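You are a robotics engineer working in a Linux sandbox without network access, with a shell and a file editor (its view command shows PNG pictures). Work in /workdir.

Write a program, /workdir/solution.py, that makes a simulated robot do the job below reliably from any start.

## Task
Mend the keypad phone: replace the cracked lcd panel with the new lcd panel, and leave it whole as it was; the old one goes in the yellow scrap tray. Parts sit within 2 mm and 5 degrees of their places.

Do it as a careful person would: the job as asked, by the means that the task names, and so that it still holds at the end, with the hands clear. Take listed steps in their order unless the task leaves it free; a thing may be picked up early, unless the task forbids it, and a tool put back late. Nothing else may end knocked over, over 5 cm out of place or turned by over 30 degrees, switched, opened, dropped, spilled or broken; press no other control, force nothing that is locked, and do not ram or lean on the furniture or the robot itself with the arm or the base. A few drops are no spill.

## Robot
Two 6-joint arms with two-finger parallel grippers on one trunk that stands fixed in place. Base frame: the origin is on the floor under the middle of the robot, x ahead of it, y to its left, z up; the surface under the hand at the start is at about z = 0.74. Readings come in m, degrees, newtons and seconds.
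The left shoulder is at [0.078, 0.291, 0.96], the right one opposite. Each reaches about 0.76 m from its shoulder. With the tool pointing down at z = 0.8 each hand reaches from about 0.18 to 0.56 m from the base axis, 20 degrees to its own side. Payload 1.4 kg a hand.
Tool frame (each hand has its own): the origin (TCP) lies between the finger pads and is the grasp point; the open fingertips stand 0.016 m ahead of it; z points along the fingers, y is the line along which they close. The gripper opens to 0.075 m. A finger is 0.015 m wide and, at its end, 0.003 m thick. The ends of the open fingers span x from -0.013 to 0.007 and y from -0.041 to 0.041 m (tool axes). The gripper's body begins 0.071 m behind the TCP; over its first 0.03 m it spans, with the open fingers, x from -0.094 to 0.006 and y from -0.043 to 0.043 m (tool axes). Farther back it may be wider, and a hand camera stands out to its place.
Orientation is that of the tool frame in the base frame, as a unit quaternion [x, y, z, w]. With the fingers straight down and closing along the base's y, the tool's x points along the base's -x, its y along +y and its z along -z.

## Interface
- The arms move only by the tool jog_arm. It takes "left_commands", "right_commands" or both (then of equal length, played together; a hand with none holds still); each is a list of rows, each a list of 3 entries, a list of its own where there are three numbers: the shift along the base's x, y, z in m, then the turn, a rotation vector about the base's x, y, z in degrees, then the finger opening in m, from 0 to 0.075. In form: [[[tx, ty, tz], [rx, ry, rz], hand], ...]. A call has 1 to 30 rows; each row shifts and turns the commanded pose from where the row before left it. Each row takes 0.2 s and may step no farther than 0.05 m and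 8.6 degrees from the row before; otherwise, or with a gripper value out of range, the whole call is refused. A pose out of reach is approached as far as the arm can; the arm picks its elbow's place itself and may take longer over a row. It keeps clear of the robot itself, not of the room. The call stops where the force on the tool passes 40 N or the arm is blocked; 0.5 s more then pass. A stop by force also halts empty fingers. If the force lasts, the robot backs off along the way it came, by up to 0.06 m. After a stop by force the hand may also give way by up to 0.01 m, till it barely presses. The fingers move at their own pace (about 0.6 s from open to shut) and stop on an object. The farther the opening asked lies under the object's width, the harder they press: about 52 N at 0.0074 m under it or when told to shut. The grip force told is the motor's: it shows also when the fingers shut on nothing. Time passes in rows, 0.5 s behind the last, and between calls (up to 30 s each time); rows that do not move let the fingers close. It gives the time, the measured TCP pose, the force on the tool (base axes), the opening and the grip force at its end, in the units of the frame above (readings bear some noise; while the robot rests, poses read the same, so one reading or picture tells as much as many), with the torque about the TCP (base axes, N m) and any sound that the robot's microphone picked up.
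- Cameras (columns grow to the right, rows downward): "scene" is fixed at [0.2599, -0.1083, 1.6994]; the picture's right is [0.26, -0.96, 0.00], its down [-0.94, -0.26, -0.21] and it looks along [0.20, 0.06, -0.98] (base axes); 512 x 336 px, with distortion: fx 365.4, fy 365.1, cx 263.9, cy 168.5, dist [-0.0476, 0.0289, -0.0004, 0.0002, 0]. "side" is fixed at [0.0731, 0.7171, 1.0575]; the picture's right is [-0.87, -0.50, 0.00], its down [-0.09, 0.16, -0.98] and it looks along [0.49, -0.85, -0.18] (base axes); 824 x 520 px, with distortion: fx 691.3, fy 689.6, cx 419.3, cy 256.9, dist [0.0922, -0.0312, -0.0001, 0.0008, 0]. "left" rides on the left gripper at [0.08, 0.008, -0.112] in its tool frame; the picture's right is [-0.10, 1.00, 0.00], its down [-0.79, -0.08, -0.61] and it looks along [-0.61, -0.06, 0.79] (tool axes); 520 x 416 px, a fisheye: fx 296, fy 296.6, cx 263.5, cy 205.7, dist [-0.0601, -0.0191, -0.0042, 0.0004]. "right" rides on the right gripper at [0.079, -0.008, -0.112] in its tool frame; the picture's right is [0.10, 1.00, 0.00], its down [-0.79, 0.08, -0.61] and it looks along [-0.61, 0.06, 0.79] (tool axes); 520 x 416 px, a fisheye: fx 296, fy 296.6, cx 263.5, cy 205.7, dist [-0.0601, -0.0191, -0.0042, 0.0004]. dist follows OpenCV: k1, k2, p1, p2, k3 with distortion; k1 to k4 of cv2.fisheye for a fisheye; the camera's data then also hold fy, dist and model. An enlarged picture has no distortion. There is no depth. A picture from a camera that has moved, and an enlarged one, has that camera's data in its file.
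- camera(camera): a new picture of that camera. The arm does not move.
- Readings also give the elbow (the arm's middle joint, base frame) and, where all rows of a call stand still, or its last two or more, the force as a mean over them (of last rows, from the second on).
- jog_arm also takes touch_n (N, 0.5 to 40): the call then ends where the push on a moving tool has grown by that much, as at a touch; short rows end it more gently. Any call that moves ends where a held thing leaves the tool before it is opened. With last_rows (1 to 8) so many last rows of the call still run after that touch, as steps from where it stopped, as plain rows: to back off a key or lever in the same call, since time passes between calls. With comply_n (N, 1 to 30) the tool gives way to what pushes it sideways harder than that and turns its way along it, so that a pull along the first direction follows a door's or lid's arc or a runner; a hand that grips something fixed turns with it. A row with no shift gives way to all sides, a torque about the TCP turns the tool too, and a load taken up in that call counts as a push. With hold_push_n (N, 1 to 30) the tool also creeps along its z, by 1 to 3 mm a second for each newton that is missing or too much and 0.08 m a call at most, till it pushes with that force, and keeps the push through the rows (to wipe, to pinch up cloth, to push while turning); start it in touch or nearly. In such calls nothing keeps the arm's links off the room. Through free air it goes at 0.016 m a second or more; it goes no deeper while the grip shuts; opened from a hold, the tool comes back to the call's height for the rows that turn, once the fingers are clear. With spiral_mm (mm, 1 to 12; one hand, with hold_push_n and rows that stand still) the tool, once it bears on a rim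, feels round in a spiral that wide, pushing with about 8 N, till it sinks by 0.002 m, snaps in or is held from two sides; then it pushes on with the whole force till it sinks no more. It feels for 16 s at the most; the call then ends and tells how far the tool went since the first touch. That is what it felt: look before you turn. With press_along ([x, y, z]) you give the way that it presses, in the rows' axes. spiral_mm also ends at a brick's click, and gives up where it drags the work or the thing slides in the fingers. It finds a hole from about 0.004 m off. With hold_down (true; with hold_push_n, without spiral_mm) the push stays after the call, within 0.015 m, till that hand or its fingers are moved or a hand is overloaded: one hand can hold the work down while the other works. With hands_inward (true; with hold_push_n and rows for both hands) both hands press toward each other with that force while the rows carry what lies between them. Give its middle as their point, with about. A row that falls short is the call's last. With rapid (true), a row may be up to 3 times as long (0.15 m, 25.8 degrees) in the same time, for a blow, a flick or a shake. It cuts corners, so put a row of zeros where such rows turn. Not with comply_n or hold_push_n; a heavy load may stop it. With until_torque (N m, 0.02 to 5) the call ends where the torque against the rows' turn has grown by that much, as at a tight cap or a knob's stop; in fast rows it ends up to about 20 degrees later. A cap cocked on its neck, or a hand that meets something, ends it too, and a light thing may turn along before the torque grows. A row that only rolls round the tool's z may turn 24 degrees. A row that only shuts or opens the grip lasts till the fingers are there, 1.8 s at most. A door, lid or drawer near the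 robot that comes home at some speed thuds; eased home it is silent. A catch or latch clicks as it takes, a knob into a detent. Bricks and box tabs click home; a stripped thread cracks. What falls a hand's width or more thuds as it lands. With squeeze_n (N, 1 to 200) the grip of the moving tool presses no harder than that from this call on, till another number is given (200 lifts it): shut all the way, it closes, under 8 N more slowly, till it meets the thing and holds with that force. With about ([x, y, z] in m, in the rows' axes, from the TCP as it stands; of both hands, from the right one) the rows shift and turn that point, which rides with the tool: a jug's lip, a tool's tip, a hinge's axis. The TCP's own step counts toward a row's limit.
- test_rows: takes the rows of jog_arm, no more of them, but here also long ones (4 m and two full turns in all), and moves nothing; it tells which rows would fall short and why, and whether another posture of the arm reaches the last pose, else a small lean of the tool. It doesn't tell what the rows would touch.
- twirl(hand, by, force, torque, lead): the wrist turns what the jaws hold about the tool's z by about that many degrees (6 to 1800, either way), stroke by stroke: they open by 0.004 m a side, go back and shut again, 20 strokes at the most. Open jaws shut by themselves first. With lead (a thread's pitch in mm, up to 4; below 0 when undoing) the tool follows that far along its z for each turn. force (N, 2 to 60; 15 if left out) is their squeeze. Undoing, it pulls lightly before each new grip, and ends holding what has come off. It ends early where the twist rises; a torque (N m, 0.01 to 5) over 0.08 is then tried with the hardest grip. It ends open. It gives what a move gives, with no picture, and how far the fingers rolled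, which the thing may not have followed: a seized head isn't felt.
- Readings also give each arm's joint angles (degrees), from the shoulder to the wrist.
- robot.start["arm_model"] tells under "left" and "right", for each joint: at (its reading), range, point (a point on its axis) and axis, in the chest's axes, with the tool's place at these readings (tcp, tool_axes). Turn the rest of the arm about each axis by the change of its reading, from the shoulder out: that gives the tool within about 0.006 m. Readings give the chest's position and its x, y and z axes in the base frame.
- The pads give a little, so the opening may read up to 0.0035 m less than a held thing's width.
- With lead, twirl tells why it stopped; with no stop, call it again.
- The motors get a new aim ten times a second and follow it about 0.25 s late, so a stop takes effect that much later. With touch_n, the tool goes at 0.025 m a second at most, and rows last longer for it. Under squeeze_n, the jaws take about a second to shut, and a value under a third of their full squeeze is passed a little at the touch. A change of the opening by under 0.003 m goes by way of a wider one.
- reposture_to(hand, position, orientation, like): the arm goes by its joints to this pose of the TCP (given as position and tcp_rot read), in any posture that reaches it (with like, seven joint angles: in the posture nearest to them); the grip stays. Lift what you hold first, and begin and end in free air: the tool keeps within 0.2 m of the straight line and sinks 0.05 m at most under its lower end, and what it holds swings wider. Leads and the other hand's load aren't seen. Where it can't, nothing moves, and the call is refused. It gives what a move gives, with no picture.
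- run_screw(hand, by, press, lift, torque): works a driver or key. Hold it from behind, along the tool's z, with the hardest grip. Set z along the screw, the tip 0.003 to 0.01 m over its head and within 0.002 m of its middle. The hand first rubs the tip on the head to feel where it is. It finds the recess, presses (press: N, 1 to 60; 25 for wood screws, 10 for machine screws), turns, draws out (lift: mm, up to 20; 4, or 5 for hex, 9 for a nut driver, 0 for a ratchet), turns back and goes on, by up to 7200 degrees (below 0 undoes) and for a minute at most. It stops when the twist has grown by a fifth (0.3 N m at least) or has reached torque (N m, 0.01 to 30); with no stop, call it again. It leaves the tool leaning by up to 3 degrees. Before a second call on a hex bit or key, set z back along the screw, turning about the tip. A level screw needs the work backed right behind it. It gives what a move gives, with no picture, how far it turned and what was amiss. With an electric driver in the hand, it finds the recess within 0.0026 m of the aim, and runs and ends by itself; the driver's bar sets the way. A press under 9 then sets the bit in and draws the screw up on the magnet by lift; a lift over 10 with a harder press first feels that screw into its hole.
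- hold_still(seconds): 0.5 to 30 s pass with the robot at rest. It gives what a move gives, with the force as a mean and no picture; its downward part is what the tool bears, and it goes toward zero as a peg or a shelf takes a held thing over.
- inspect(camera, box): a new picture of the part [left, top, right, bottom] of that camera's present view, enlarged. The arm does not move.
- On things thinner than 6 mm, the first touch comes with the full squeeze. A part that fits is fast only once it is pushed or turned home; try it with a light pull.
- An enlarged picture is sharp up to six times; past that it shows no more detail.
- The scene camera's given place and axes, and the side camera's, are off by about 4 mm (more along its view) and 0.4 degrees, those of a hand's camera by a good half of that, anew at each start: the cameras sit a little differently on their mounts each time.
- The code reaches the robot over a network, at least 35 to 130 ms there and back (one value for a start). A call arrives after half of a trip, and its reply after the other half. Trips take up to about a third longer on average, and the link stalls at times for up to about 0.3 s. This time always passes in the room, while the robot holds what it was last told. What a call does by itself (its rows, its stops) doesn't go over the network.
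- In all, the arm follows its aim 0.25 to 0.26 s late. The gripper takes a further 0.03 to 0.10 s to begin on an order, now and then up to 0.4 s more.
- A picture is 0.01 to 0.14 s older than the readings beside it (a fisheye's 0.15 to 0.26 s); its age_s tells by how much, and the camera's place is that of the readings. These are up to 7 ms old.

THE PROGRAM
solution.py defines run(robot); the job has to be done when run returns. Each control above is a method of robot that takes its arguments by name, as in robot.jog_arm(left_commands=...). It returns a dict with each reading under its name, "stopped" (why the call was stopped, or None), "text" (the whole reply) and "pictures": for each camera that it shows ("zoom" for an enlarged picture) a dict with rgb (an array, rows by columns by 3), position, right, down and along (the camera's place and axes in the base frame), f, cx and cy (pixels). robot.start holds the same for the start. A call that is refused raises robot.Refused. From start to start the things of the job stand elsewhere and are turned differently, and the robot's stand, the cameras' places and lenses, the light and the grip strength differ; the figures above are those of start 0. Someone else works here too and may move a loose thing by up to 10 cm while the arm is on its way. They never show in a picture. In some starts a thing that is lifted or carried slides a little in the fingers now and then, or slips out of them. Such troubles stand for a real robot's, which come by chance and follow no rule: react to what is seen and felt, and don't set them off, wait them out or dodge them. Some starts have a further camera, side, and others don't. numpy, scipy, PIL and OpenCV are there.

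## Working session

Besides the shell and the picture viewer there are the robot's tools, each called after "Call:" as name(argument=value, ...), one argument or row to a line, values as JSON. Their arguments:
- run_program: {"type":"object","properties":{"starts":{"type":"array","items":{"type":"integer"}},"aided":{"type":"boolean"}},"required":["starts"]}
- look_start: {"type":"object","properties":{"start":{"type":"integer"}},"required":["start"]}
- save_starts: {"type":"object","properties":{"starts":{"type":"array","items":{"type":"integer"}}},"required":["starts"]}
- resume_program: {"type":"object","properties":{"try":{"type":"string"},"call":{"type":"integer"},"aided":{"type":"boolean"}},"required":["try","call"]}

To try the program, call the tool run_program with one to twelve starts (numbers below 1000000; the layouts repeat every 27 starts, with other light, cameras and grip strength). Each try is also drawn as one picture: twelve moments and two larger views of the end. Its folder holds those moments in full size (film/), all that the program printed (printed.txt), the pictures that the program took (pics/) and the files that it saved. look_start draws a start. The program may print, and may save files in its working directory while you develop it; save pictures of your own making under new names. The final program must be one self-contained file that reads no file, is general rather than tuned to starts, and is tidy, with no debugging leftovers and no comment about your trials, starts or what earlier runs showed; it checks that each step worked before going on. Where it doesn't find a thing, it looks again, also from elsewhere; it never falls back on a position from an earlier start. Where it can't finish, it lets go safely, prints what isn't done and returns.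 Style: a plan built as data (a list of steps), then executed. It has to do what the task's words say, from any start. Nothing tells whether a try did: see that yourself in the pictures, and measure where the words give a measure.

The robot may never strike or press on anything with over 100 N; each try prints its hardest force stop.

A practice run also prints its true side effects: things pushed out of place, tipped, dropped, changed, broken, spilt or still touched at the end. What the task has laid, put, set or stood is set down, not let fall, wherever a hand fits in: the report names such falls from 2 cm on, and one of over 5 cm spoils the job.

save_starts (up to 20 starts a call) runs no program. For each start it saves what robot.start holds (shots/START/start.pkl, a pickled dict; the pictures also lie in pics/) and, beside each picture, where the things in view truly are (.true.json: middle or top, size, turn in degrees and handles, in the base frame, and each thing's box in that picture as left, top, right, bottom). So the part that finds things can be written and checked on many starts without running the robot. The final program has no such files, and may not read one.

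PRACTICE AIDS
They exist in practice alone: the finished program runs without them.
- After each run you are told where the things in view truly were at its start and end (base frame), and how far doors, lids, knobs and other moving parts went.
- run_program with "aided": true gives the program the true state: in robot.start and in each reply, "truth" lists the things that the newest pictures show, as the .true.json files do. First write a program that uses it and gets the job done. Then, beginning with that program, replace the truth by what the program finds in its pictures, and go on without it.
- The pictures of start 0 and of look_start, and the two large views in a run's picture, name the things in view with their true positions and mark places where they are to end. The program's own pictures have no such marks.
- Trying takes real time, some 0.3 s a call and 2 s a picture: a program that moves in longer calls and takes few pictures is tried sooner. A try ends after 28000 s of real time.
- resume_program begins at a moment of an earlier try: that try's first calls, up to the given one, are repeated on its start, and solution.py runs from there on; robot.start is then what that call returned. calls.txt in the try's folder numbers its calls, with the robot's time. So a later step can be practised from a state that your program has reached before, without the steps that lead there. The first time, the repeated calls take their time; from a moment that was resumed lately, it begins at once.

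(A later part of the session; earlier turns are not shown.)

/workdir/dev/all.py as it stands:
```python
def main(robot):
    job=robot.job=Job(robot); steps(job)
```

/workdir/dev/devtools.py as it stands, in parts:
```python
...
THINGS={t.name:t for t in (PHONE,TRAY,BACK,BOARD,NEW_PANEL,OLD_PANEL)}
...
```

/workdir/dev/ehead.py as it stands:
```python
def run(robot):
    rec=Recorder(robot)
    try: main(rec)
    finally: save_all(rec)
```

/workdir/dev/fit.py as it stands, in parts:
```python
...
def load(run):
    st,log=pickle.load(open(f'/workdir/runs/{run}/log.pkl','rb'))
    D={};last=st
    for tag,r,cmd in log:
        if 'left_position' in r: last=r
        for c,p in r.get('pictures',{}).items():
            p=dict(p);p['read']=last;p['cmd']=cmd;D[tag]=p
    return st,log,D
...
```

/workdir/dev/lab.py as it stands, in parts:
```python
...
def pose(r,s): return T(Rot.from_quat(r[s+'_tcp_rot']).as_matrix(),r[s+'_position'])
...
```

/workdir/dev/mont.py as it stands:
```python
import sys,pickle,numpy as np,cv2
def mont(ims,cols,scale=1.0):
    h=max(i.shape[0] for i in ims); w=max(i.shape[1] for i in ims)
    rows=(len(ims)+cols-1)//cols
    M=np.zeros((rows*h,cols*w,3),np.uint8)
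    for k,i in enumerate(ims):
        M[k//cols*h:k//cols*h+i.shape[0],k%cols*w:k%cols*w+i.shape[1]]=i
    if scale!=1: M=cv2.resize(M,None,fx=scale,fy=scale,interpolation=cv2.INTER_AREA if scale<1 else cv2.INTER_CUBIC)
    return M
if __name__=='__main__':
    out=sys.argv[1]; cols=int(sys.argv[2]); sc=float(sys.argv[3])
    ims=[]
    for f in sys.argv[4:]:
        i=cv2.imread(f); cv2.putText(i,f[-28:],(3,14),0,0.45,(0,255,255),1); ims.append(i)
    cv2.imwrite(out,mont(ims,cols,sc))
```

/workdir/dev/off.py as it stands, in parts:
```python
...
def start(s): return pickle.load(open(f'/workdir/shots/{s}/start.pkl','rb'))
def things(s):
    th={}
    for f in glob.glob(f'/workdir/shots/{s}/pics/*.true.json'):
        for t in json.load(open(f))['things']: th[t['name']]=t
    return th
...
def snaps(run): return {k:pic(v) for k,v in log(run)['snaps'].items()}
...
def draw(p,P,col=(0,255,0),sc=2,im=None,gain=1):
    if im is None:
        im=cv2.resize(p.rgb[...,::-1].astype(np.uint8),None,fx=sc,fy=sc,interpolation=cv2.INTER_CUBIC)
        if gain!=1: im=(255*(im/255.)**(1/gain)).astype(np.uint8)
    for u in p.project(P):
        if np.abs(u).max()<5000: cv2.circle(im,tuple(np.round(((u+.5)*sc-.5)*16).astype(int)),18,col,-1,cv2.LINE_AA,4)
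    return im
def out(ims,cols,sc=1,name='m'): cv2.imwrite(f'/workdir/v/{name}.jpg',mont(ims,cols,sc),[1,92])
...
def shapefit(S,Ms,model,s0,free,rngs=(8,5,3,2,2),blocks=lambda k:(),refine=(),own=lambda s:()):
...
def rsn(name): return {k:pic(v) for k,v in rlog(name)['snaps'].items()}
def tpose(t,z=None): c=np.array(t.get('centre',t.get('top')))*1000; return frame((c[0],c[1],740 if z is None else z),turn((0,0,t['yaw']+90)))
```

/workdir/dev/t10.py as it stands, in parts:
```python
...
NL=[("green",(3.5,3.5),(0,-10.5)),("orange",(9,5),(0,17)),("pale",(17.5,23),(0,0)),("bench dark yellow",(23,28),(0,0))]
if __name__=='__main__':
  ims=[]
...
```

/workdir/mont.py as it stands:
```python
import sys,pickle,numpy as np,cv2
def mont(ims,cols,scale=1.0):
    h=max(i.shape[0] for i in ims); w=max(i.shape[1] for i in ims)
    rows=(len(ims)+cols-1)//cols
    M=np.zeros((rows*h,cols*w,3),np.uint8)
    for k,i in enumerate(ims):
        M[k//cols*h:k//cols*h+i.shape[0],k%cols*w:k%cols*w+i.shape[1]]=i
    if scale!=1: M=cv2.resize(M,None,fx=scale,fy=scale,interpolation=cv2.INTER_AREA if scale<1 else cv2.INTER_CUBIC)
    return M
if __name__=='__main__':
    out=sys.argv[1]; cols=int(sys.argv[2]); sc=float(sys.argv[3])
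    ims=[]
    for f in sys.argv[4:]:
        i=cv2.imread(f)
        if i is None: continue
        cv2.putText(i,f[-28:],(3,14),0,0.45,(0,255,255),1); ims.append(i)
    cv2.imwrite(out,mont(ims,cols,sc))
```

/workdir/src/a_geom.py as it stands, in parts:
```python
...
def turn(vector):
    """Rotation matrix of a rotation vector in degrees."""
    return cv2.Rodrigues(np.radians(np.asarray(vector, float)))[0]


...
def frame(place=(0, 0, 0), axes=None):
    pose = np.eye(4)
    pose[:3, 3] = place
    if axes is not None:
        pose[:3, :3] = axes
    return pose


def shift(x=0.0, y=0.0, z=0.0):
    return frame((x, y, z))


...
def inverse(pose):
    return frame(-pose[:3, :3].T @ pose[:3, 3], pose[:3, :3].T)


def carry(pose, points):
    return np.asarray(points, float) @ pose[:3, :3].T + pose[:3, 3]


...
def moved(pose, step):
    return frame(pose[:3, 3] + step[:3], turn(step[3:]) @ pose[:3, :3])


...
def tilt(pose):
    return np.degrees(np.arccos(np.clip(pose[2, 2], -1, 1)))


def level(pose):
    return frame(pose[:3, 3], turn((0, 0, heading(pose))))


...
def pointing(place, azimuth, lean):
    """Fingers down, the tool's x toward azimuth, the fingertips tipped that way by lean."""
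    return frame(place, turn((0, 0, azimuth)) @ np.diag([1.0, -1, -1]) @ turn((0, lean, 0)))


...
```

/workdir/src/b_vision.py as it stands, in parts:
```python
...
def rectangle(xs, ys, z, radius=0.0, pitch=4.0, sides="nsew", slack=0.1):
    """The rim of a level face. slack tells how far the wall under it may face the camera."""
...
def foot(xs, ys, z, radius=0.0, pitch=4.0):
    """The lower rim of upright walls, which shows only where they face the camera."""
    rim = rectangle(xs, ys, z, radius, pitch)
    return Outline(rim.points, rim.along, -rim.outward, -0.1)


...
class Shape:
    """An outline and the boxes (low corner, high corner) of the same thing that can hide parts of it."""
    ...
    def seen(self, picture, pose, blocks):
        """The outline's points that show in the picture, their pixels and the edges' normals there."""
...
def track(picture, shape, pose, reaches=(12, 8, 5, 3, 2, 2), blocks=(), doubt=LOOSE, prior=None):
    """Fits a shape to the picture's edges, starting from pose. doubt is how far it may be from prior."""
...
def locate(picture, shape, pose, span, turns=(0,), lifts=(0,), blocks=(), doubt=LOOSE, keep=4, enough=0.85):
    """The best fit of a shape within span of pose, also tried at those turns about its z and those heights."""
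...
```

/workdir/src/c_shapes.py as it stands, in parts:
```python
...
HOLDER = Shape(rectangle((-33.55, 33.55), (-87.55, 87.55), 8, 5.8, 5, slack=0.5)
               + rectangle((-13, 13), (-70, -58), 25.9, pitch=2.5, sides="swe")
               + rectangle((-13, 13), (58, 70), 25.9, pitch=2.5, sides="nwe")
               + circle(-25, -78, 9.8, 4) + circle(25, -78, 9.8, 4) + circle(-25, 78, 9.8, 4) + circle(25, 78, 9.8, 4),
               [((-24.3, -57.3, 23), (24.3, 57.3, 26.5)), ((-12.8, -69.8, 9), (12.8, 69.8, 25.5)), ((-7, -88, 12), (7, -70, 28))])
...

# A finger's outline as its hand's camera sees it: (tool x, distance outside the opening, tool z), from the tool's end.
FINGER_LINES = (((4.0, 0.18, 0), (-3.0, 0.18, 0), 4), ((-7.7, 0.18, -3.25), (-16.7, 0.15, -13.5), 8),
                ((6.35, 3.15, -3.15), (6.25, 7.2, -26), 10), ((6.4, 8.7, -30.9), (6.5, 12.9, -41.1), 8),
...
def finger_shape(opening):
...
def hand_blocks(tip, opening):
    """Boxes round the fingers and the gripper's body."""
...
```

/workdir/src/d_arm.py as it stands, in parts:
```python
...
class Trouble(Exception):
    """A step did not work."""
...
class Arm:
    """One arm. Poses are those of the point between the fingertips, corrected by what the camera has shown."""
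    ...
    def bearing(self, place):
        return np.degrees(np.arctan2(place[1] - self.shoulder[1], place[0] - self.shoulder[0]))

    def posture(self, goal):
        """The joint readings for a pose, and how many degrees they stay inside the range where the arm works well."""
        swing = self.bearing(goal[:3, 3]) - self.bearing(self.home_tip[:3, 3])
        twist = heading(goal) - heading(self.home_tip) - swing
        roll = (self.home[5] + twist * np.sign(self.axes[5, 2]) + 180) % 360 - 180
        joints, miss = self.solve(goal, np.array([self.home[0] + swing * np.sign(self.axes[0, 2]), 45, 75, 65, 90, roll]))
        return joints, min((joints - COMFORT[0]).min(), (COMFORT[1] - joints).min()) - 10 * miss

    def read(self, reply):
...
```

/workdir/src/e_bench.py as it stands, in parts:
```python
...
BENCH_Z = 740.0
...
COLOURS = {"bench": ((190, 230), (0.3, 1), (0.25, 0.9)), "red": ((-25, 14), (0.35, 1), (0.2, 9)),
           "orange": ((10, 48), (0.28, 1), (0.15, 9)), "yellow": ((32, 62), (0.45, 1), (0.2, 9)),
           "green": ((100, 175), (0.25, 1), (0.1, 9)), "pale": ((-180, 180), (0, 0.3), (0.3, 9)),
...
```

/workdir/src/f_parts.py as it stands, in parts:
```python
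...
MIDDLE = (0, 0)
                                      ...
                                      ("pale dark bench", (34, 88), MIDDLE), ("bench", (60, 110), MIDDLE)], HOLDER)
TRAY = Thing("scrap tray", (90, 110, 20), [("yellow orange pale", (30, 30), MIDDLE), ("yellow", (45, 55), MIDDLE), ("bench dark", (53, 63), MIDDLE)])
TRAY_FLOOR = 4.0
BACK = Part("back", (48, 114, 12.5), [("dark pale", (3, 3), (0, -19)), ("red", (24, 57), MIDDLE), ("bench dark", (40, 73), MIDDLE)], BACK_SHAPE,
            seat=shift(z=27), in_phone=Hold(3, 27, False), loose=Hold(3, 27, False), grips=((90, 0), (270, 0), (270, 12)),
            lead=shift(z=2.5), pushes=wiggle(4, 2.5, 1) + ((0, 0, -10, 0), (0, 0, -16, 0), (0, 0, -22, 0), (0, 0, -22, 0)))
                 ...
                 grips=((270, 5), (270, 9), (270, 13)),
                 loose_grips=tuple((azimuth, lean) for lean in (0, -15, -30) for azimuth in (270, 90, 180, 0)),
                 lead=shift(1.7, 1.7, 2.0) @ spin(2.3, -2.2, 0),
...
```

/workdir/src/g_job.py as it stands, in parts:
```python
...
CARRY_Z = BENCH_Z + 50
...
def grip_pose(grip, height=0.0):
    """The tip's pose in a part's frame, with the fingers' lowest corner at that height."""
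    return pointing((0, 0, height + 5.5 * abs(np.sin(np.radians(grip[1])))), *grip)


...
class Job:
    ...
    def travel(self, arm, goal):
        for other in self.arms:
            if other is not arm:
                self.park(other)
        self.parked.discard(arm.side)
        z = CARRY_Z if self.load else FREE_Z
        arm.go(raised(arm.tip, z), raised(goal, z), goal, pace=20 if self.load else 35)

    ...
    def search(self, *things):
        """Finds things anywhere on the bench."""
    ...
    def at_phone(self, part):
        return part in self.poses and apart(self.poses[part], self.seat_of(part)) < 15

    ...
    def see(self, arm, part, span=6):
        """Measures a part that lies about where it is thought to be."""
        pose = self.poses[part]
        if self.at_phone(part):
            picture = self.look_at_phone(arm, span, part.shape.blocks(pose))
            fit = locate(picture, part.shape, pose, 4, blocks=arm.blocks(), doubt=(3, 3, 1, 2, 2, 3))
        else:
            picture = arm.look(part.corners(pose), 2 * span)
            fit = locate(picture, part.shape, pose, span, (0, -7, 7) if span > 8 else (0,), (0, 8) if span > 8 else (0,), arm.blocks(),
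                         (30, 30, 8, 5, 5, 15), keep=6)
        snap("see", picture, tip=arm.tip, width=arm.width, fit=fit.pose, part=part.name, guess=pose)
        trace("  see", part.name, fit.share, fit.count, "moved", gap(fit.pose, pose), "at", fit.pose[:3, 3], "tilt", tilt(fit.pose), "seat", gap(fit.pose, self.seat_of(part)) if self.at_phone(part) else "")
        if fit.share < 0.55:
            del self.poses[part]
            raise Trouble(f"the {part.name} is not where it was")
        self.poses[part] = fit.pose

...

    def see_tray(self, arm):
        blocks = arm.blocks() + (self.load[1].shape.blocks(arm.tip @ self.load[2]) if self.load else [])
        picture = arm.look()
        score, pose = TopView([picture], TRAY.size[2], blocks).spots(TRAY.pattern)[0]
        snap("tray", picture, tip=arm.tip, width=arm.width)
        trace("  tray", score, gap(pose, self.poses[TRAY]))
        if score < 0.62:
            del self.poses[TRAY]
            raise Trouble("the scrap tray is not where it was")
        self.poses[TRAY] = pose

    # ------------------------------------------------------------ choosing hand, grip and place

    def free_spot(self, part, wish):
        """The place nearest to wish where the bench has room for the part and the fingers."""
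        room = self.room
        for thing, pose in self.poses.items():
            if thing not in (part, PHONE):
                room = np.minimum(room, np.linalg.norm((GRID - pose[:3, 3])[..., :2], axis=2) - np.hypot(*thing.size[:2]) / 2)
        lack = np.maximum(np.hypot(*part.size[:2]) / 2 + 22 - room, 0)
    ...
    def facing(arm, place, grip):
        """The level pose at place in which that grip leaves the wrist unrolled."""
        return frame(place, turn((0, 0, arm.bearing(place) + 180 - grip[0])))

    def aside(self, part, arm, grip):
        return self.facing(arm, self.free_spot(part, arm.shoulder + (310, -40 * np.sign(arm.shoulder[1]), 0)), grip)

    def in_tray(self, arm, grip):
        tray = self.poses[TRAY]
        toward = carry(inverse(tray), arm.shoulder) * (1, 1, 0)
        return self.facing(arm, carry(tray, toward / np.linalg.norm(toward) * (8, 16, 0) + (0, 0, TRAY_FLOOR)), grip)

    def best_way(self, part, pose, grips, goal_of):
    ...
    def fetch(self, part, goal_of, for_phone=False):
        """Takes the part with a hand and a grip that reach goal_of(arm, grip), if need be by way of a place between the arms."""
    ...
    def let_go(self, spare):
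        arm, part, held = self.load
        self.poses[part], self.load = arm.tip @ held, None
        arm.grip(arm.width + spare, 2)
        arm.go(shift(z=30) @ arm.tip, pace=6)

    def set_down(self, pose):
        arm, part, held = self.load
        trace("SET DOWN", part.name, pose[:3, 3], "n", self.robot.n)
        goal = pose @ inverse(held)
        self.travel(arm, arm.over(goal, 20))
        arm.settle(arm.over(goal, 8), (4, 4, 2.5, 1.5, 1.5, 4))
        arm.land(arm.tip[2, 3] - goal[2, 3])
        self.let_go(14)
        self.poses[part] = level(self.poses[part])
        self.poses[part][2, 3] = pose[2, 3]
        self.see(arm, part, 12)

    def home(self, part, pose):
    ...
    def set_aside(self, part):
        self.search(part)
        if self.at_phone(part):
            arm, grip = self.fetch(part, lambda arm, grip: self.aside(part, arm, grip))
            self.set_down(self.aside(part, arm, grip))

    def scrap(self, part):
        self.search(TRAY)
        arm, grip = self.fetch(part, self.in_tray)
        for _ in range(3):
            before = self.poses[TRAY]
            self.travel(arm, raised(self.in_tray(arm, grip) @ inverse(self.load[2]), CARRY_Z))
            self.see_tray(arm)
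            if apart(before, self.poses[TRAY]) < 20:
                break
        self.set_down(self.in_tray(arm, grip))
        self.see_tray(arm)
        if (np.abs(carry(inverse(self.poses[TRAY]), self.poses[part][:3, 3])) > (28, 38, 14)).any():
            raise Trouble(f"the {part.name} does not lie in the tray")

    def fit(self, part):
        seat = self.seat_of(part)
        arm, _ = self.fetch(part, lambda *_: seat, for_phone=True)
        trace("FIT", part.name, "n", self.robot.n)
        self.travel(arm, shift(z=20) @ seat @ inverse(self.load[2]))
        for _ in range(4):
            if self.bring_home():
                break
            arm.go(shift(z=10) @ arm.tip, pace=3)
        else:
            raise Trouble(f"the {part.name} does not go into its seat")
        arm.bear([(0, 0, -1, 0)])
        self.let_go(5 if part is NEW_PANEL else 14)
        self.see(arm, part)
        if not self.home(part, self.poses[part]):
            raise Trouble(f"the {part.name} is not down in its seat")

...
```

```bash
cd /workdir && cat > dev/t12.py <<'E'
from off import *
class Fake:
    Refused=KeyError; n=0
    def __init__(s,st): s.start=st
R=Arm(Fake(start(3)),'right'); print(R.pivots,R.axes,R.limits,R.home_tip[:3,3])
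b=np.radians(28); u=np.array([np.cos(b),np.sin(b),0]); n=np.array([np.sin(b),-np.cos(b),0])
for roll in (0,60,90,110):
    o=[]
    for lean in (0,15,25,30,35,40,45,55):
        best=None
        for r in range(450,760,5):
            p=R.shoulder*(1,1,0)+r*u+(0,0,748)
            G=frame(p,turn(n*lean)@pointing((0,0,0),28+180+roll,0)[:3,:3])
            q,m=R.posture(G)
            if m>-4: best=r
        o.append((lean,best))
    print(roll,o)
for s in (3,6,15,13,17): print(s,np.linalg.norm((tpose(things(s)['scrap tray'])[:3,3]-R.shoulder)[:2]))
E
cd dev && python3 t12.py
```

```text
[[  59.74 -299.91  919.30]
 [  74.44 -286.31  960.20]
 [ 121.55 -242.62 1216.30]
 [ 306.39  -71.46 1228.70]
 [ 336.59  -43.47 1155.70]
 [ 308.49  -70.06 1119.50]] [[ 0.00  0.00  1.00]
 [-0.68  0.73  0.00]
 [-0.68  0.73  0.00]
 [-0.68  0.73  0.00]
 [-0.73 -0.68 -0.02]
 [ 0.02  0.01 -1.00]] [[-148.00  173.00]
 [ -88.00  118.00]
 [   2.00  175.00]
 [ -88.00   88.00]
 [   2.00  178.00]
 [-118.00  118.00]] [268.18 -69.44 971.41]
0 [(0, 485), (15, 555), (25, 600), (30, 620), (35, 640), (40, 665), (45, 680), (55, 715)]
60 [(0, 505), (15, 575), (25, 620), (30, 640), (35, 660), (40, 680), (45, 695), (55, 725)]
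90 [(0, 530), (15, 595), (25, 640), (30, 660), (35, 675), (40, 695), (45, 710), (55, 735)]
110 [(0, 545), (15, 610), (25, 650), (30, 670), (35, 690), (40, 705), (45, 720), (55, 745)]
3 655.8288521741018
6 665.9061460476244
15 664.5409749172733
13 623.3519995508155
17 567.7956351928042
```

```bash
cd /workdir && cat > dev/t12.py <<'E'
from off import *
B=snaps('016'); S={k:B[k] for k in ('t','tray')}
for k in S: S[k].width=34 if k=='t' else 45
def model(s): return (rectangle((-s['a'],s['a']),(-s['b'],s['b']),24,s['r'],slack=0.3)+foot((-s['c'],s['c']),(-s['d'],s['d']),0,s['r']))
s0=dict(a=45,b=55,r=10,c=45,d=55)
Ms={}
for k,p in S.items():
    f=locate(p,Shape(model(s0)),tpose(things(0)['scrap tray']),25,(0,-6,6),(0,-8,8),hand_blocks(p.tip,p.width),keep=8); Ms[k]=f.pose; print(k,f.share,f.pose[:3,3],tilt(f.pose))
for s in (1,2,5,6,7,9):
    p=S[s]=rsn(f'023_start{s}')['tray']; Ms[s]=locate(p,Shape(model(s0)),tpose(things(s)['scrap tray']),15,doubt=(30,30,.1,.1,.1,5)).pose
s1,Ms=shapefit(S,Ms,model,s0,list(s0),refine={k:str(k) for k in S})
ims=[]
for k in ('t','tray',5,7):
    sh=Shape(model(s1)); p=S[k]; bl=hand_blocks(p.tip,p.width) if hasattr(p,'tip') else []
    f=track(p,sh,Ms[k],blocks=bl); print(k,f.share,f.count)
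    ims.append(draw(p,carry(f.pose,sh.seen(p,f.pose,bl)[0]),(255,0,255),1.4))
out(ims,2)
E
cd dev && python3 t12.py
```

```text
t 0.9692307692307692 [399.28  21.93 739.71] 1.73568764156068
tray 0.9506172839506173 [394.15  24.34 742.92] 1.1079889672844403Traceback (most recent call last):
  File "/workdir/dev/t12.py", line 11, in <module>
    s1,Ms=shapefit(S,Ms,model,s0,list(s0),refine={k:str(k) for k in S})
          ~~~~~~~~^^^^^^^^^^^^^^^^^^^^^^^^^^^^^^^^^^^^^^^^^^^^^^^^^^^^^
  File "/workdir/dev/off.py", line 64, in shapefit
    o=least_squares(res,np.r_[[s[f] for f in free],np.zeros(6*len(groups))],loss='cauchy',f_scale=max(0.4,rng/5),max_nfev=20)
    return func(*args, **kwargs)
    vector_fun = VectorFunction(
        fun_wrapped,
    ...<6 lines>...
        workers=workers
    )
    self.J, dct = approx_derivative(
                  ~~~~~~~~~~~~~~~~~^
        self.fun_wrapped, self.x, f0=self.f, **finite_diff_options
        ^^^^^^^^^^^^^^^^^^^^^^^^^^^^^^^^^^^^^^^^^^^^^^^^^^^^^^^^^^
    )
    ^
    J, _nfev = _dense_difference(fun_wrapped, x0, f0, h,
               ~~~~~~~~~~~~~~~~~^^^^^^^^^^^^^^^^^^^^^^^^
                             use_one_sided, method,
                             ^^^^^^^^^^^^^^^^^^^^^^
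                             mf)
                             ^^^
    df = [f_eval - f0 for f_eval in f_evals]
                                    ^^^^^^^
    f = np.atleast_1d(self.fun(x, *self.args, **self.kwargs))
                      ~~~~~~~~^^^^^^^^^^^^^^^^^^^^^^^^^^^^^^
    return np.atleast_1d(self.fun(x))
                         ~~~~~~~~^^^
    return self.f(x, *self.args, **self.kwargs)
           ~~~~~~^^^^^^^^^^^^^^^^^^^^^^^^^^^^^^
  File "/workdir/dev/off.py", line 61, in res
    if ok.any(): r.append(((S[k].project(carry(M,P[ok]))-e)*n).sum(1))
                                                 ~^^^^
IndexError: boolean index did not match indexed array along axis 0; size of axis is 186 but size of corresponding boolean axis is 184
```

View /workdir/v/m.jpg

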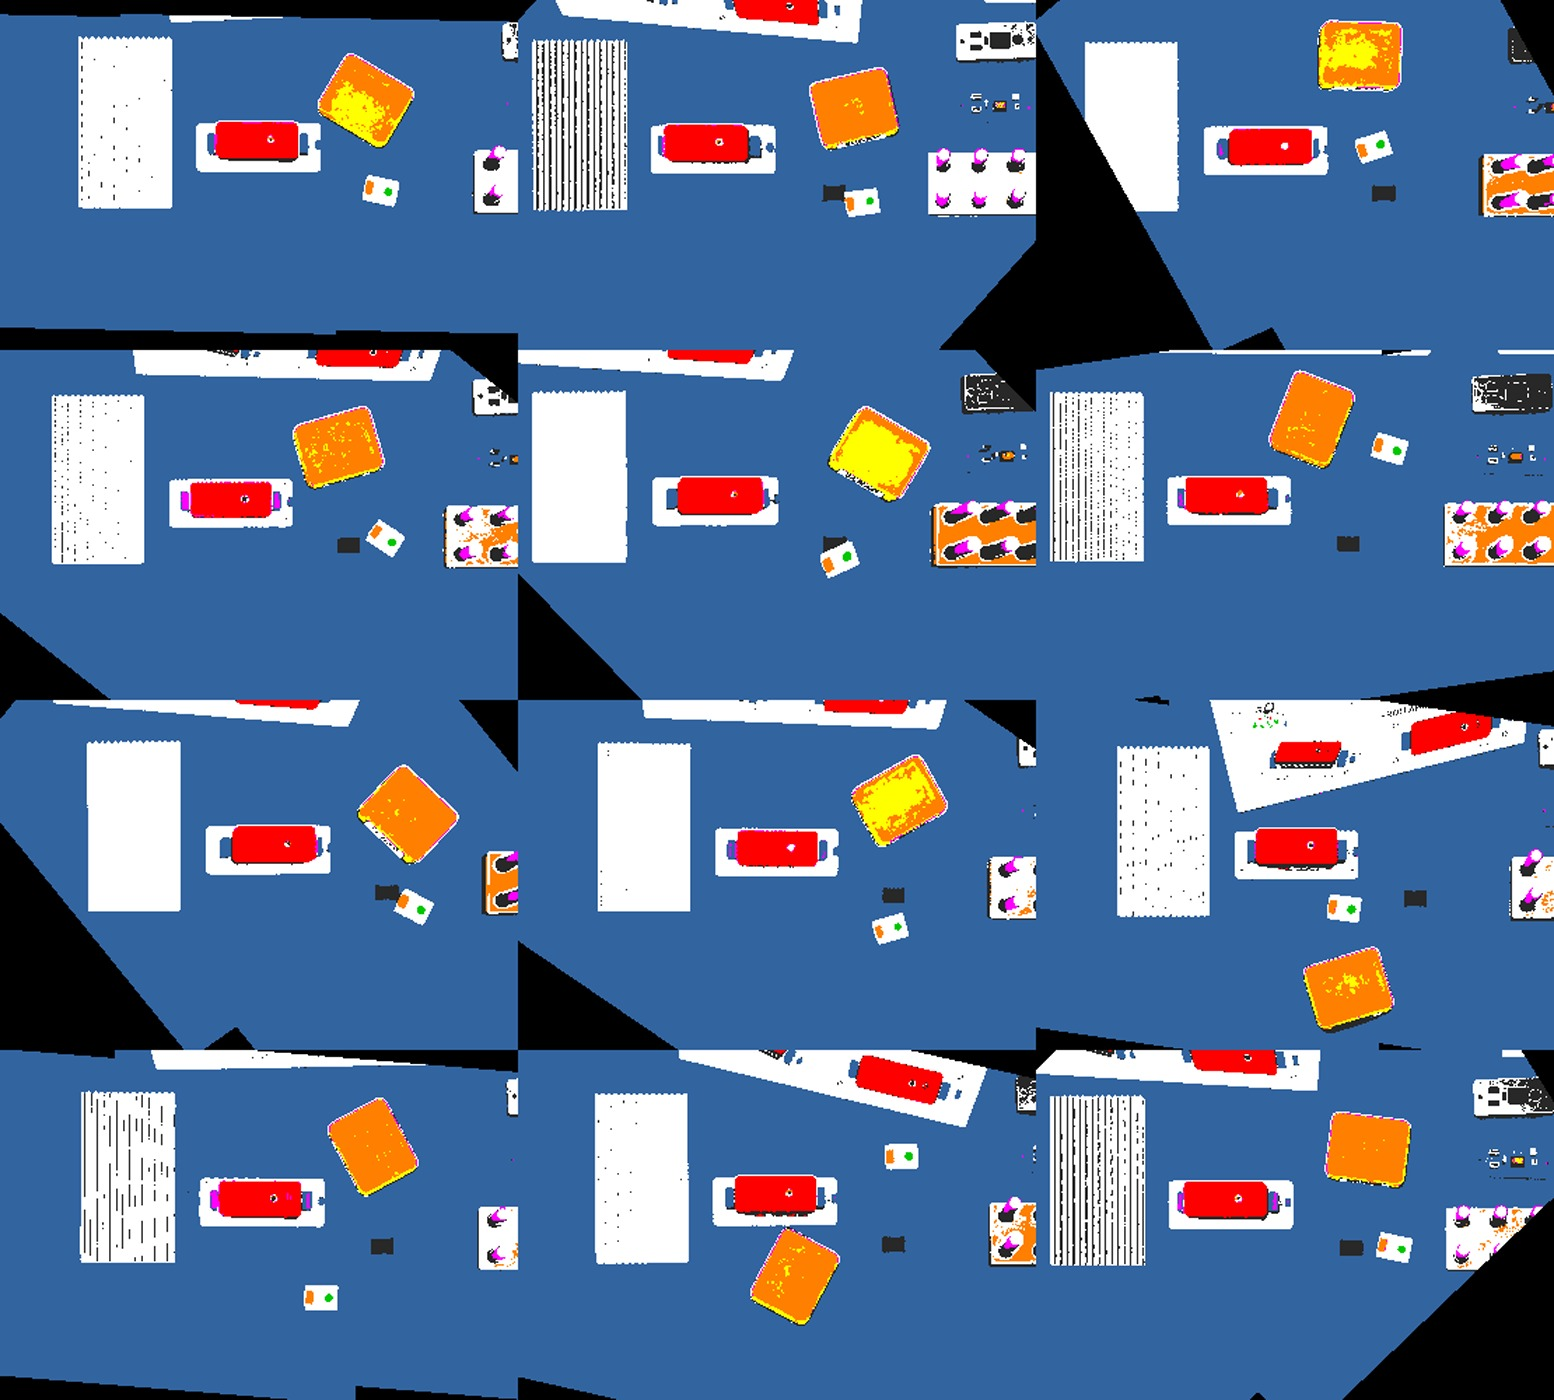

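```bash
cd /workdir && python3 - <<'E'
def sub(f,*pairs):
    s=open(f).read()
    for a,b in pairs:
        assert a in s,(f,a)
        s=s.replace(a,b)
    open(f,'w').write(s)
sub('src/e_bench.py',('((10, 48), (0.28','((10, 40), (0.28'))
sub('src/c_shapes.py',('\n# A finger','''TRAY_SHAPE = Shape(rectangle((-45, 45), (-55, 55), 24, 10, slack=0.3) + foot((-45, 45), (-55, 55), 0, 10))

# A finger'''))
sub('src/f_parts.py',('(53, 63), MIDDLE)])','(53, 63), MIDDLE)],\n             TRAY_SHAPE)'),('(90, 110, 20)','(90, 110, 24)'),('((90, 0), (270, 0), (270, 12))','((270, 0), (270, 5), (270, 10))'),
   ('for lean in (0, -15, -30) for azimuth','for lean in (0, -15, -25) for azimuth'))
s=open('src/g_job.py').read()
a=s.index('    def see_tray'); b=s.index('    # ------------------------------------------------------------ choosing')
s=s[:a]+s[b:]
a=s.index('    def scrap'); b=s.index('    def fit(')
s=s[:a]+'''    def scrap(self, part):
        self.search(TRAY, part)
        if not self.scrapped(part):
            arm, grip = self.fetch(part, self.in_tray)
            self.travel(arm, shift(z=CARRY_Z - BENCH_Z) @ self.in_tray(arm, grip) @ inverse(self.load[2]))
            self.see(arm, TRAY, 20)
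            self.set_down(self.in_tray(arm, grip))
            del self.poses[TRAY], self.poses[part]
            self.search(TRAY, part)
        if not self.scrapped(part):
            raise Trouble(f"the {part.name} does not lie in the tray")

    def scrapped(self, part):
        return (np.abs(carry(inverse(self.poses[TRAY]), self.poses[part][:3, 3])[:2]) < (29, 39)).all()

'''+s[b:]
open('src/g_job.py','w').write(s)
sub('src/g_job.py',('''        return self.facing(arm, carry(tray, toward / np.linalg.norm(toward) * (8, 16, 0) + (0, 0, TRAY_FLOOR)), grip)
''','''        place = carry(tray, toward / np.linalg.norm(toward) * (7, 15, 0) + (0, 0, TRAY_FLOOR))
        for lean in (0, 8, 16, 24):
            axis = turn((0, 0, arm.bearing(place))) @ (0, -lean, 0)
            goal = moved(self.facing(arm, place, grip), np.r_[0, 0, 23 * np.sin(np.radians(lean)), axis])
            if arm.posture(goal @ grip_pose(grip))[1] > 2:
                break
        return goal
'''),
('''        return part in self.poses and apart''','''        return isinstance(part, Part) and part in self.poses and apart'''),
('''        """Measures a part that lies about where it is thought to be."""
''','''        """Measures a thing that lies about where it is thought to be."""
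        blocks = arm.blocks() + (self.load[1].shape.blocks(arm.tip @ self.load[2]) if self.load else [])
'''),
('''(0, 8) if span > 8 else (0,), arm.blocks(),''','''(0, 8) if span > 8 else (0,), blocks,'''),
('''        self.let_go(14)
        self.poses[part] = level(self.poses[part])
        self.poses[part][2, 3] = pose[2, 3]
        self.see(arm, part, 12)
''','''        self.let_go(14)
        self.poses[part] = level(self.poses[part])
        self.poses[part][2, 3] = BENCH_Z
'''),
('''            self.set_down(self.aside(part, arm, grip))

''','''            self.set_down(self.aside(part, arm, grip))
            self.see(arm, part, 12)

'''))
E
cat > dev/sub.py <<'E'
def sub(f,*pairs):
    f='/workdir/src/'+f; s=open(f).read()
    for a,b in pairs:
        assert s.count(a)==1,(f,s.count(a),a)
        s=s.replace(a,b)
    open(f,'w').write(s)
def between(f,a,b,new):
    f='/workdir/src/'+f; s=open(f).read(); i=s.index(a); j=s.index(b,i+1) if b else len(s); open(f,'w').write(s[:i]+new+s[j:])
E
./mk.sh dev/ehead.py dev/all.py; cd dev; python3 t11.py | cut -c1-200 | sed -n '1,8p;14,16p'
```

```text
0 [(l, (270, 0), (6.7)), (34.2), |, (l, (270, 5), (5.7)), (20.4), |, (r, (180, -15), (12.6)), ((292.0), (-38.0)), (l, (270, 5), (38.6)), (5.7), |] 0.6
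1 [(l, (270, 0), (1.5)), (34.2), |, (l, (270, 9), (1.7)), ((350.0), (0.0)), (r, (270, 0), (34.2)), (7.1), |, (r, (270, 0), (30.1)), ((320.0), (-74.0)), (l, (270, 9), (14.8)), (1.7), |] 0.8
2 [(l, (270, 0), (12.3)), (34.1), |, (l, (270, 5), (11.3)), ((350.0), (0.0)), (r, (270, 0), (34.3)), (25.1), |, (r, (270, 0), (28.2)), ((320.0), (-74.0)), (l, (270, 5), (20.5)), (11.3), |] 0.8
3 [(l, (270, 0), (6.7)), (34.2), |, (l, (270, 5), (5.7)), ((350.0), (0.0)), (r, (270, -15), (49.0)), (15.5), |, (r, (270, -15), (3.6)), ((276.0), (30.0)), (l, (270, 5), (41.3)), (5.7), |] 0.8
4 [(l, (270, 0), (6.7)), (34.1), |, (l, (270, 5), (5.7)), ((350.0), (0.0)), (r, (270, 0), (34.3)), (7.8), |, (r, (270, 0), (24.8)), ((320.0), (-74.0)), (l, (270, 5), (20.5)), (5.7), |] 0.9
5 [(l, (270, 0), (12.2)), (34.1), |, (l, (270, 5), (11.2)), ((350.0), (0.0)), (r, (270, 0), (34.3)), (29.2), |, (r, (270, 0), (27.0)), ((320.0), (-74.0)), (l, (270, 5), (20.6)), (11.2), |] 0.8
6 [(l, (270, 0), (12.3)), (34.1), |, (l, (270, 5), (11.3)), ((350.0), (0.0)), (l, (270, -15), (49.1)), (29.5), |, (r, (180, -25), (-0.6)), ((320.0), (74.0)), (l, (270, 5), (25.0)), (11.3), |] 1.7
7 [(l, (270, 0), (1.5)), (34.1), |, (l, (270, 9), (1.6)), ((350.0), (0.0)), (r, (270, 0), (34.3)), (31.4), |, (r, (270, 0), (35.1)), ((380.0), (74.0)), (l, (270, 9), (25.0)), (1.6), |] 0.9
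13 [(l, (270, 0), (12.3)), (34.1), |, (l, (270, 5), (11.3)), ((350.0), (0.0)), (l, (270, -15), (49.1)), (18.8), |, (r, (270, -15), (16.5)), ((380.0), (74.0)), (l, (270, 5), (30.9)), (11.3), |] 1.0
14 [(l, (270, 0), (1.5)), (34.1), |, (l, (270, 9), (1.6)), ((350.0), (0.0)), (r, (270, 0), (34.3)), (19.4), |, (r, (270, 0), (30.8)), ((320.0), (-74.0)), (l, (270, 9), (14.8)), (1.6), |] 0.6
15 [(l, (270, 0), (12.3)), (34.1), |, (l, (270, 5), (11.3)), ((350.0), (0.0)), (l, (270, -15), (49.0)), (18.0), |, (l, (270, 5), (18.8)), (11.3), |] 0.7
```

Call:
run_program(
  starts=[0],
)

```text
start 0: the program ran to its end; ended at 154 s after 99 calls; force stops 0; side effects: none; picture: runs/024_start0/film.png
truly, at the start (base frame, m): new lcd panel middle [0.549, -0.059, 0.742], turned -57.0 degrees; front housing middle [0.53, 0.092, 0.768], turned -90.0 degrees; rear housing middle [0.53, 0.092, 0.772], turned -90.0 degrees; red back cover middle [0.53, 0.092, 0.777], turned -90.0 degrees; scrap tray top [0.396, 0.026, 0.744], turned 2.0 degrees; yellow scrap tray middle [0.396, 0.026, 0.752], turned 2.0 degrees; purple cell middle [0.455, -0.233, 0.772], turned 98.0 degrees; purple cell middle [0.505, -0.233, 0.772], turned -90.0 degrees; purple cell middle [0.455, -0.283, 0.772], turned 145.0 degrees; purple cell middle [0.505, -0.283, 0.772], turned -43.0 degrees; purple cell middle [0.455, -0.333, 0.772], turned -168.0 degrees; purple cell middle [0.505, -0.333, 0.772], turned 4.0 degrees; purple cell middle [0.455, -0.383, 0.772], turned -121.0 degrees; purple cell middle [0.505, -0.383, 0.772], turned 51.0 degrees; blue control board middle [0.59, -0.308, 0.755], turned -92.0 degrees
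truly, at the end (base frame, m): new lcd panel middle [0.549, -0.059, 0.742], turned -57.0 degrees; green main board middle [0.53, 0.092, 0.771], turned -90.0 degrees; tiny loudspeaker middle [0.53, 0.054, 0.772], turned -90.0 degrees; camera module middle [0.53, 0.073, 0.773], turned -90.0 degrees; front housing middle [0.53, 0.092, 0.768], turned -90.0 degrees; rear housing middle [0.369, 0.252, 0.745], turned 172.0 degrees; red back cover middle [0.369, 0.252, 0.75], turned 172.0 degrees; scrap tray top [0.396, 0.026, 0.744], turned 2.0 degrees; yellow scrap tray middle [0.396, 0.026, 0.752], turned 2.0 degrees; leaflet middle [0.769, -0.001, 0.873], turned -79.0 degrees; purple cell middle [0.505, -0.233, 0.772], turned -90.0 degrees; purple cell middle [0.455, -0.383, 0.772], turned -121.0 degrees; purple cell middle [0.455, -0.233, 0.772], turned 98.0 degrees; purple cell middle [0.455, -0.333, 0.772], turned -168.0 degrees; purple cell middle [0.505, -0.383, 0.772], turned 51.0 degrees; purple cell middle [0.455, -0.283, 0.772], turned 145.0 degrees
take out the board: the board is not where it was
take out the board: the board is not where it was
take out the board: the board is not where it was
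take out the board: the board is not where it was
take out the board: the board is not where it was
not done: take out the board
```

```bash
cd /workdir && cat runs/024_start0/trace.txt; cat > dev/sn.py <<'E'
# usage: sn.py run key [key...] : draws the fits of the snaps whose names start with the keys
from off import *
def shown(p,k,sc=1.0):
    im=None; bl=hand_blocks(p.tip,p.width) if hasattr(p,'tip') else []
    if hasattr(p,'fit'):
        sh=THINGS[p.part].shape if hasattr(p,'part') else (finger_shape(p.width) if 'fing' in k else HOLDER)
        im=draw(p,carry(p.fit,sh.seen(p,p.fit,[] if 'fing' in k else bl)[0]),(255,0,255),sc)
    else: im=draw(p,np.zeros((0,3)),sc=sc)
    cv2.putText(im,k,(3,14),0,.5,(0,255,255),1); return im
if __name__=='__main__':
    S=rsn(sys.argv[1]); keys=sys.argv[2:]
    if not keys: print(list(S))
    else:
        ks=[k for q in keys for k in S if k.startswith(q) or q==k[3:]]
        out([shown(S[k],k,1.0 if len(ks)>4 else 1.5) for k in ks],3 if len(ks)>4 else 2)
E
cd dev; python3 sn.py 024_start0
```

```text
===== find the phone, the scrap tray and the new panel n 0
fingers left 0.97 [-2.54  3.17  2.42 -0.07 -0.04  0.06] [0.06 0.04 0.13 0.06 0.08 0.08]
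fingers right 0.95 [ 0.18  3.25 -2.74 -0.16 -0.04  0.09] [0.06 0.03 0.12 0.06 0.08 0.08]
search phone 0.95 [522.00  98.00 740.00] 0.0
  holder 0.79 [522.95  98.09 739.95] -0.01
search scrap tray 0.96 [390.00  32.00 740.00] -90.0
search new panel 0.9 [542.00 -52.00 740.00] 30.0
  sync right 0.92 91 [-8.61 10.04  4.09  1.64 -0.97 -2.52]
  sync left 0.77 67 [-5.89 10.00 -2.05  2.79  1.00  0.70]
===== take off the back n 12
direct 1.5 left (270, 0)
PICK back left (270, 0) n 12
  sync left 0.97 152 [-0.21  0.60 -0.76  0.33 -0.21  0.08]
  see back 0.82 64 moved [-0.57 -0.42  1.01  0.77  3.78  0.04] at [522.37  97.67 767.96] tilt 3.85 seat [-0.57 -0.42  1.01  0.77  3.78  0.04]
  lined [ 1.52 -0.03  1.64 -0.16 -0.39  0.19] n 18
  sync left 0.93 112 [-0.35 -0.67 -0.22 -0.02 -0.15  0.02]
  see back 0.99 77 moved [ 0.59  0.16 -0.98 -0.56 -3.48 -0.03] at [522.96  97.83 766.98] tilt 0.37 seat [ 0.02 -0.26  0.04  0.21  0.30  0.02]
  lined [-1.67  1.13 -0.07 -0.86 -2.30  1.07] n 31
  sync left 0.95 111 [ 0.67  0.88  0.14 -0.02 -0.08  0.02]
  see back 0.97 76 moved [ 0.01  0.01 -0.03 -0.01 -0.17 -0.01] at [522.98  97.84 766.96] tilt 0.24 seat [ 0.03 -0.25  0.01  0.20  0.13  0.00]
  lined [-1.61 -0.21 -0.70 -0.80 -1.60  0.97] n 44
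  sync left 0.95 114 [-0.96 -0.79 -0.49  0.01  0.21 -0.04]
  see back 0.97 76 moved [ 0.00 -0.02  0.01  0.02  0.06  0.02] at [522.98  97.82 766.97] tilt 0.29 seat [ 0.03 -0.28  0.02  0.22  0.19  0.02]
  lined [-1.00  0.51 -0.02 -0.51 -1.75  0.84] n 57
  sync left 0.97 114 [ 0.59  0.06  0.16  0.05 -0.09 -0.03]
  see back 0.97 76 moved [ 0.01  0.02  0.02 -0.01 -0.00 -0.00] at [522.99  97.83 766.98] tilt 0.28 seat [ 0.05 -0.26  0.04  0.20  0.19  0.02]
  grip 47.7 n 59 [-0.10 -0.05 -0.32 -0.54 -2.05  0.87]
  load back 0.68 45 w 47.7 moved [-0.14  0.05  1.89 -1.67 -2.07  0.75] seat 
SET DOWN back [356.00 260.00 740.00] n 61
   land 9.33 9.33 sank 7.26 ahead [ 0.16  2.54 -0.01  0.16  0.08  0.09] lag 1.55 push 0.64 F [-0.20 -0.30  3.90]
  see back 0.81 62 moved [-0.59 -0.69 -1.30  0.31 -1.86  0.09] at [357.72 258.07 738.70] tilt 1.88 seat 
===== take out the board n 67
direct -8.95 left (270, 0)
relay 1.5 [ 332.00 -108.00  740.00] -90.0 left (270, 0) right (270, 0)
PICK board left (270, 0) n 67
  sync left 0.94 170 [-0.52  0.15  0.23  0.03  0.09  0.01]
  see board 0.53 78 moved [-1.19 -3.70  8.86 -4.48 -0.12  0.26] at [521.75  94.40 777.80] tilt 4.48 seat [-1.19 -3.70  8.86 -4.48 -0.12  0.26]
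TROUBLE take out the board the board is not where it was n 69
search board 0.91 [532.00 104.00 740.00] 0.0
direct -8.98 left (270, 0)
relay 1.5 [ 332.00 -108.00  740.00] -90.0 left (270, 0) right (270, 0)
PICK board left (270, 0) n 74
  sync left 0.85 141 [-0.23 -0.86 -0.42 -0.11 -0.09 -0.05]
  see board 0.47 69 moved [-2.59  6.82  0.34  3.44  1.39  0.55] at [529.41 110.82 740.34] tilt 3.71 seat [  6.47  12.72 -28.60   3.44   1.39   0.56]
TROUBLE take out the board the board is not where it was n 76
search board 0.91 [532.00 104.00 740.00] 0.0
direct -9.32 left (270, 0)
relay 1.5 [ 332.00 -108.00  740.00] -90.0 left (270, 0) right (270, 0)
PICK board left (270, 0) n 81
  sync left 0.88 146 [-0.16 -0.07 -0.13 -0.07  0.06  0.01]
  see board 0.5 74 moved [-3.09 -6.43  1.02  0.72 -1.35  0.07] at [528.91  97.57 741.02] tilt 1.53 seat [  5.96  -0.52 -27.93   0.72  -1.35   0.08]
TROUBLE take out the board the board is not where it was n 83
search board 0.91 [532.00 104.00 740.00] 0.0
direct -9.32 left (270, 0)
relay 1.5 [ 332.00 -108.00  740.00] -90.0 left (270, 0) right (270, 0)
PICK board left (270, 0) n 88
  sync left 0.86 144 [ 0.56  0.28  0.29  0.06 -0.01 -0.00]
  see board 0.5 78 moved [-2.16 -6.04 -0.75  6.66  1.31  1.00] at [529.84  97.96 739.25] tilt 6.78 seat [  6.89  -0.13 -29.70   6.66   1.31   1.01]
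TROUBLE take out the board the board is not where it was n 90
search board 0.91 [532.00 104.00 740.00] 0.0
direct -9.0 left (270, 0)
relay 1.5 [ 332.00 -108.00  740.00] -90.0 left (270, 0) right (270, 0)
PICK board left (270, 0) n 95
  sync left 0.89 147 [-0.56 -0.96 -0.16 -0.01 -0.00 -0.12]
  see board 0.44 64 moved [ 4.80 -6.02  0.19  1.55  0.61 -0.03] at [536.80  97.98 740.19] tilt 1.67 seat [ 13.85  -0.12 -28.75   1.55   0.61  -0.02]
TROUBLE take out the board the board is not where it was n 97
GAVE UP
['002fingers_left', '004fingers_right', '009phone', '012phone', '014phone', '014see', '019phone', '019see', '032phone', '032see', '045phone', '045see', '058phone', '058see', '061load', '067see', '069phone', '069see', '076phone', '076see', '083phone', '083see', '090phone', '090see', '097phone', '097see']
```

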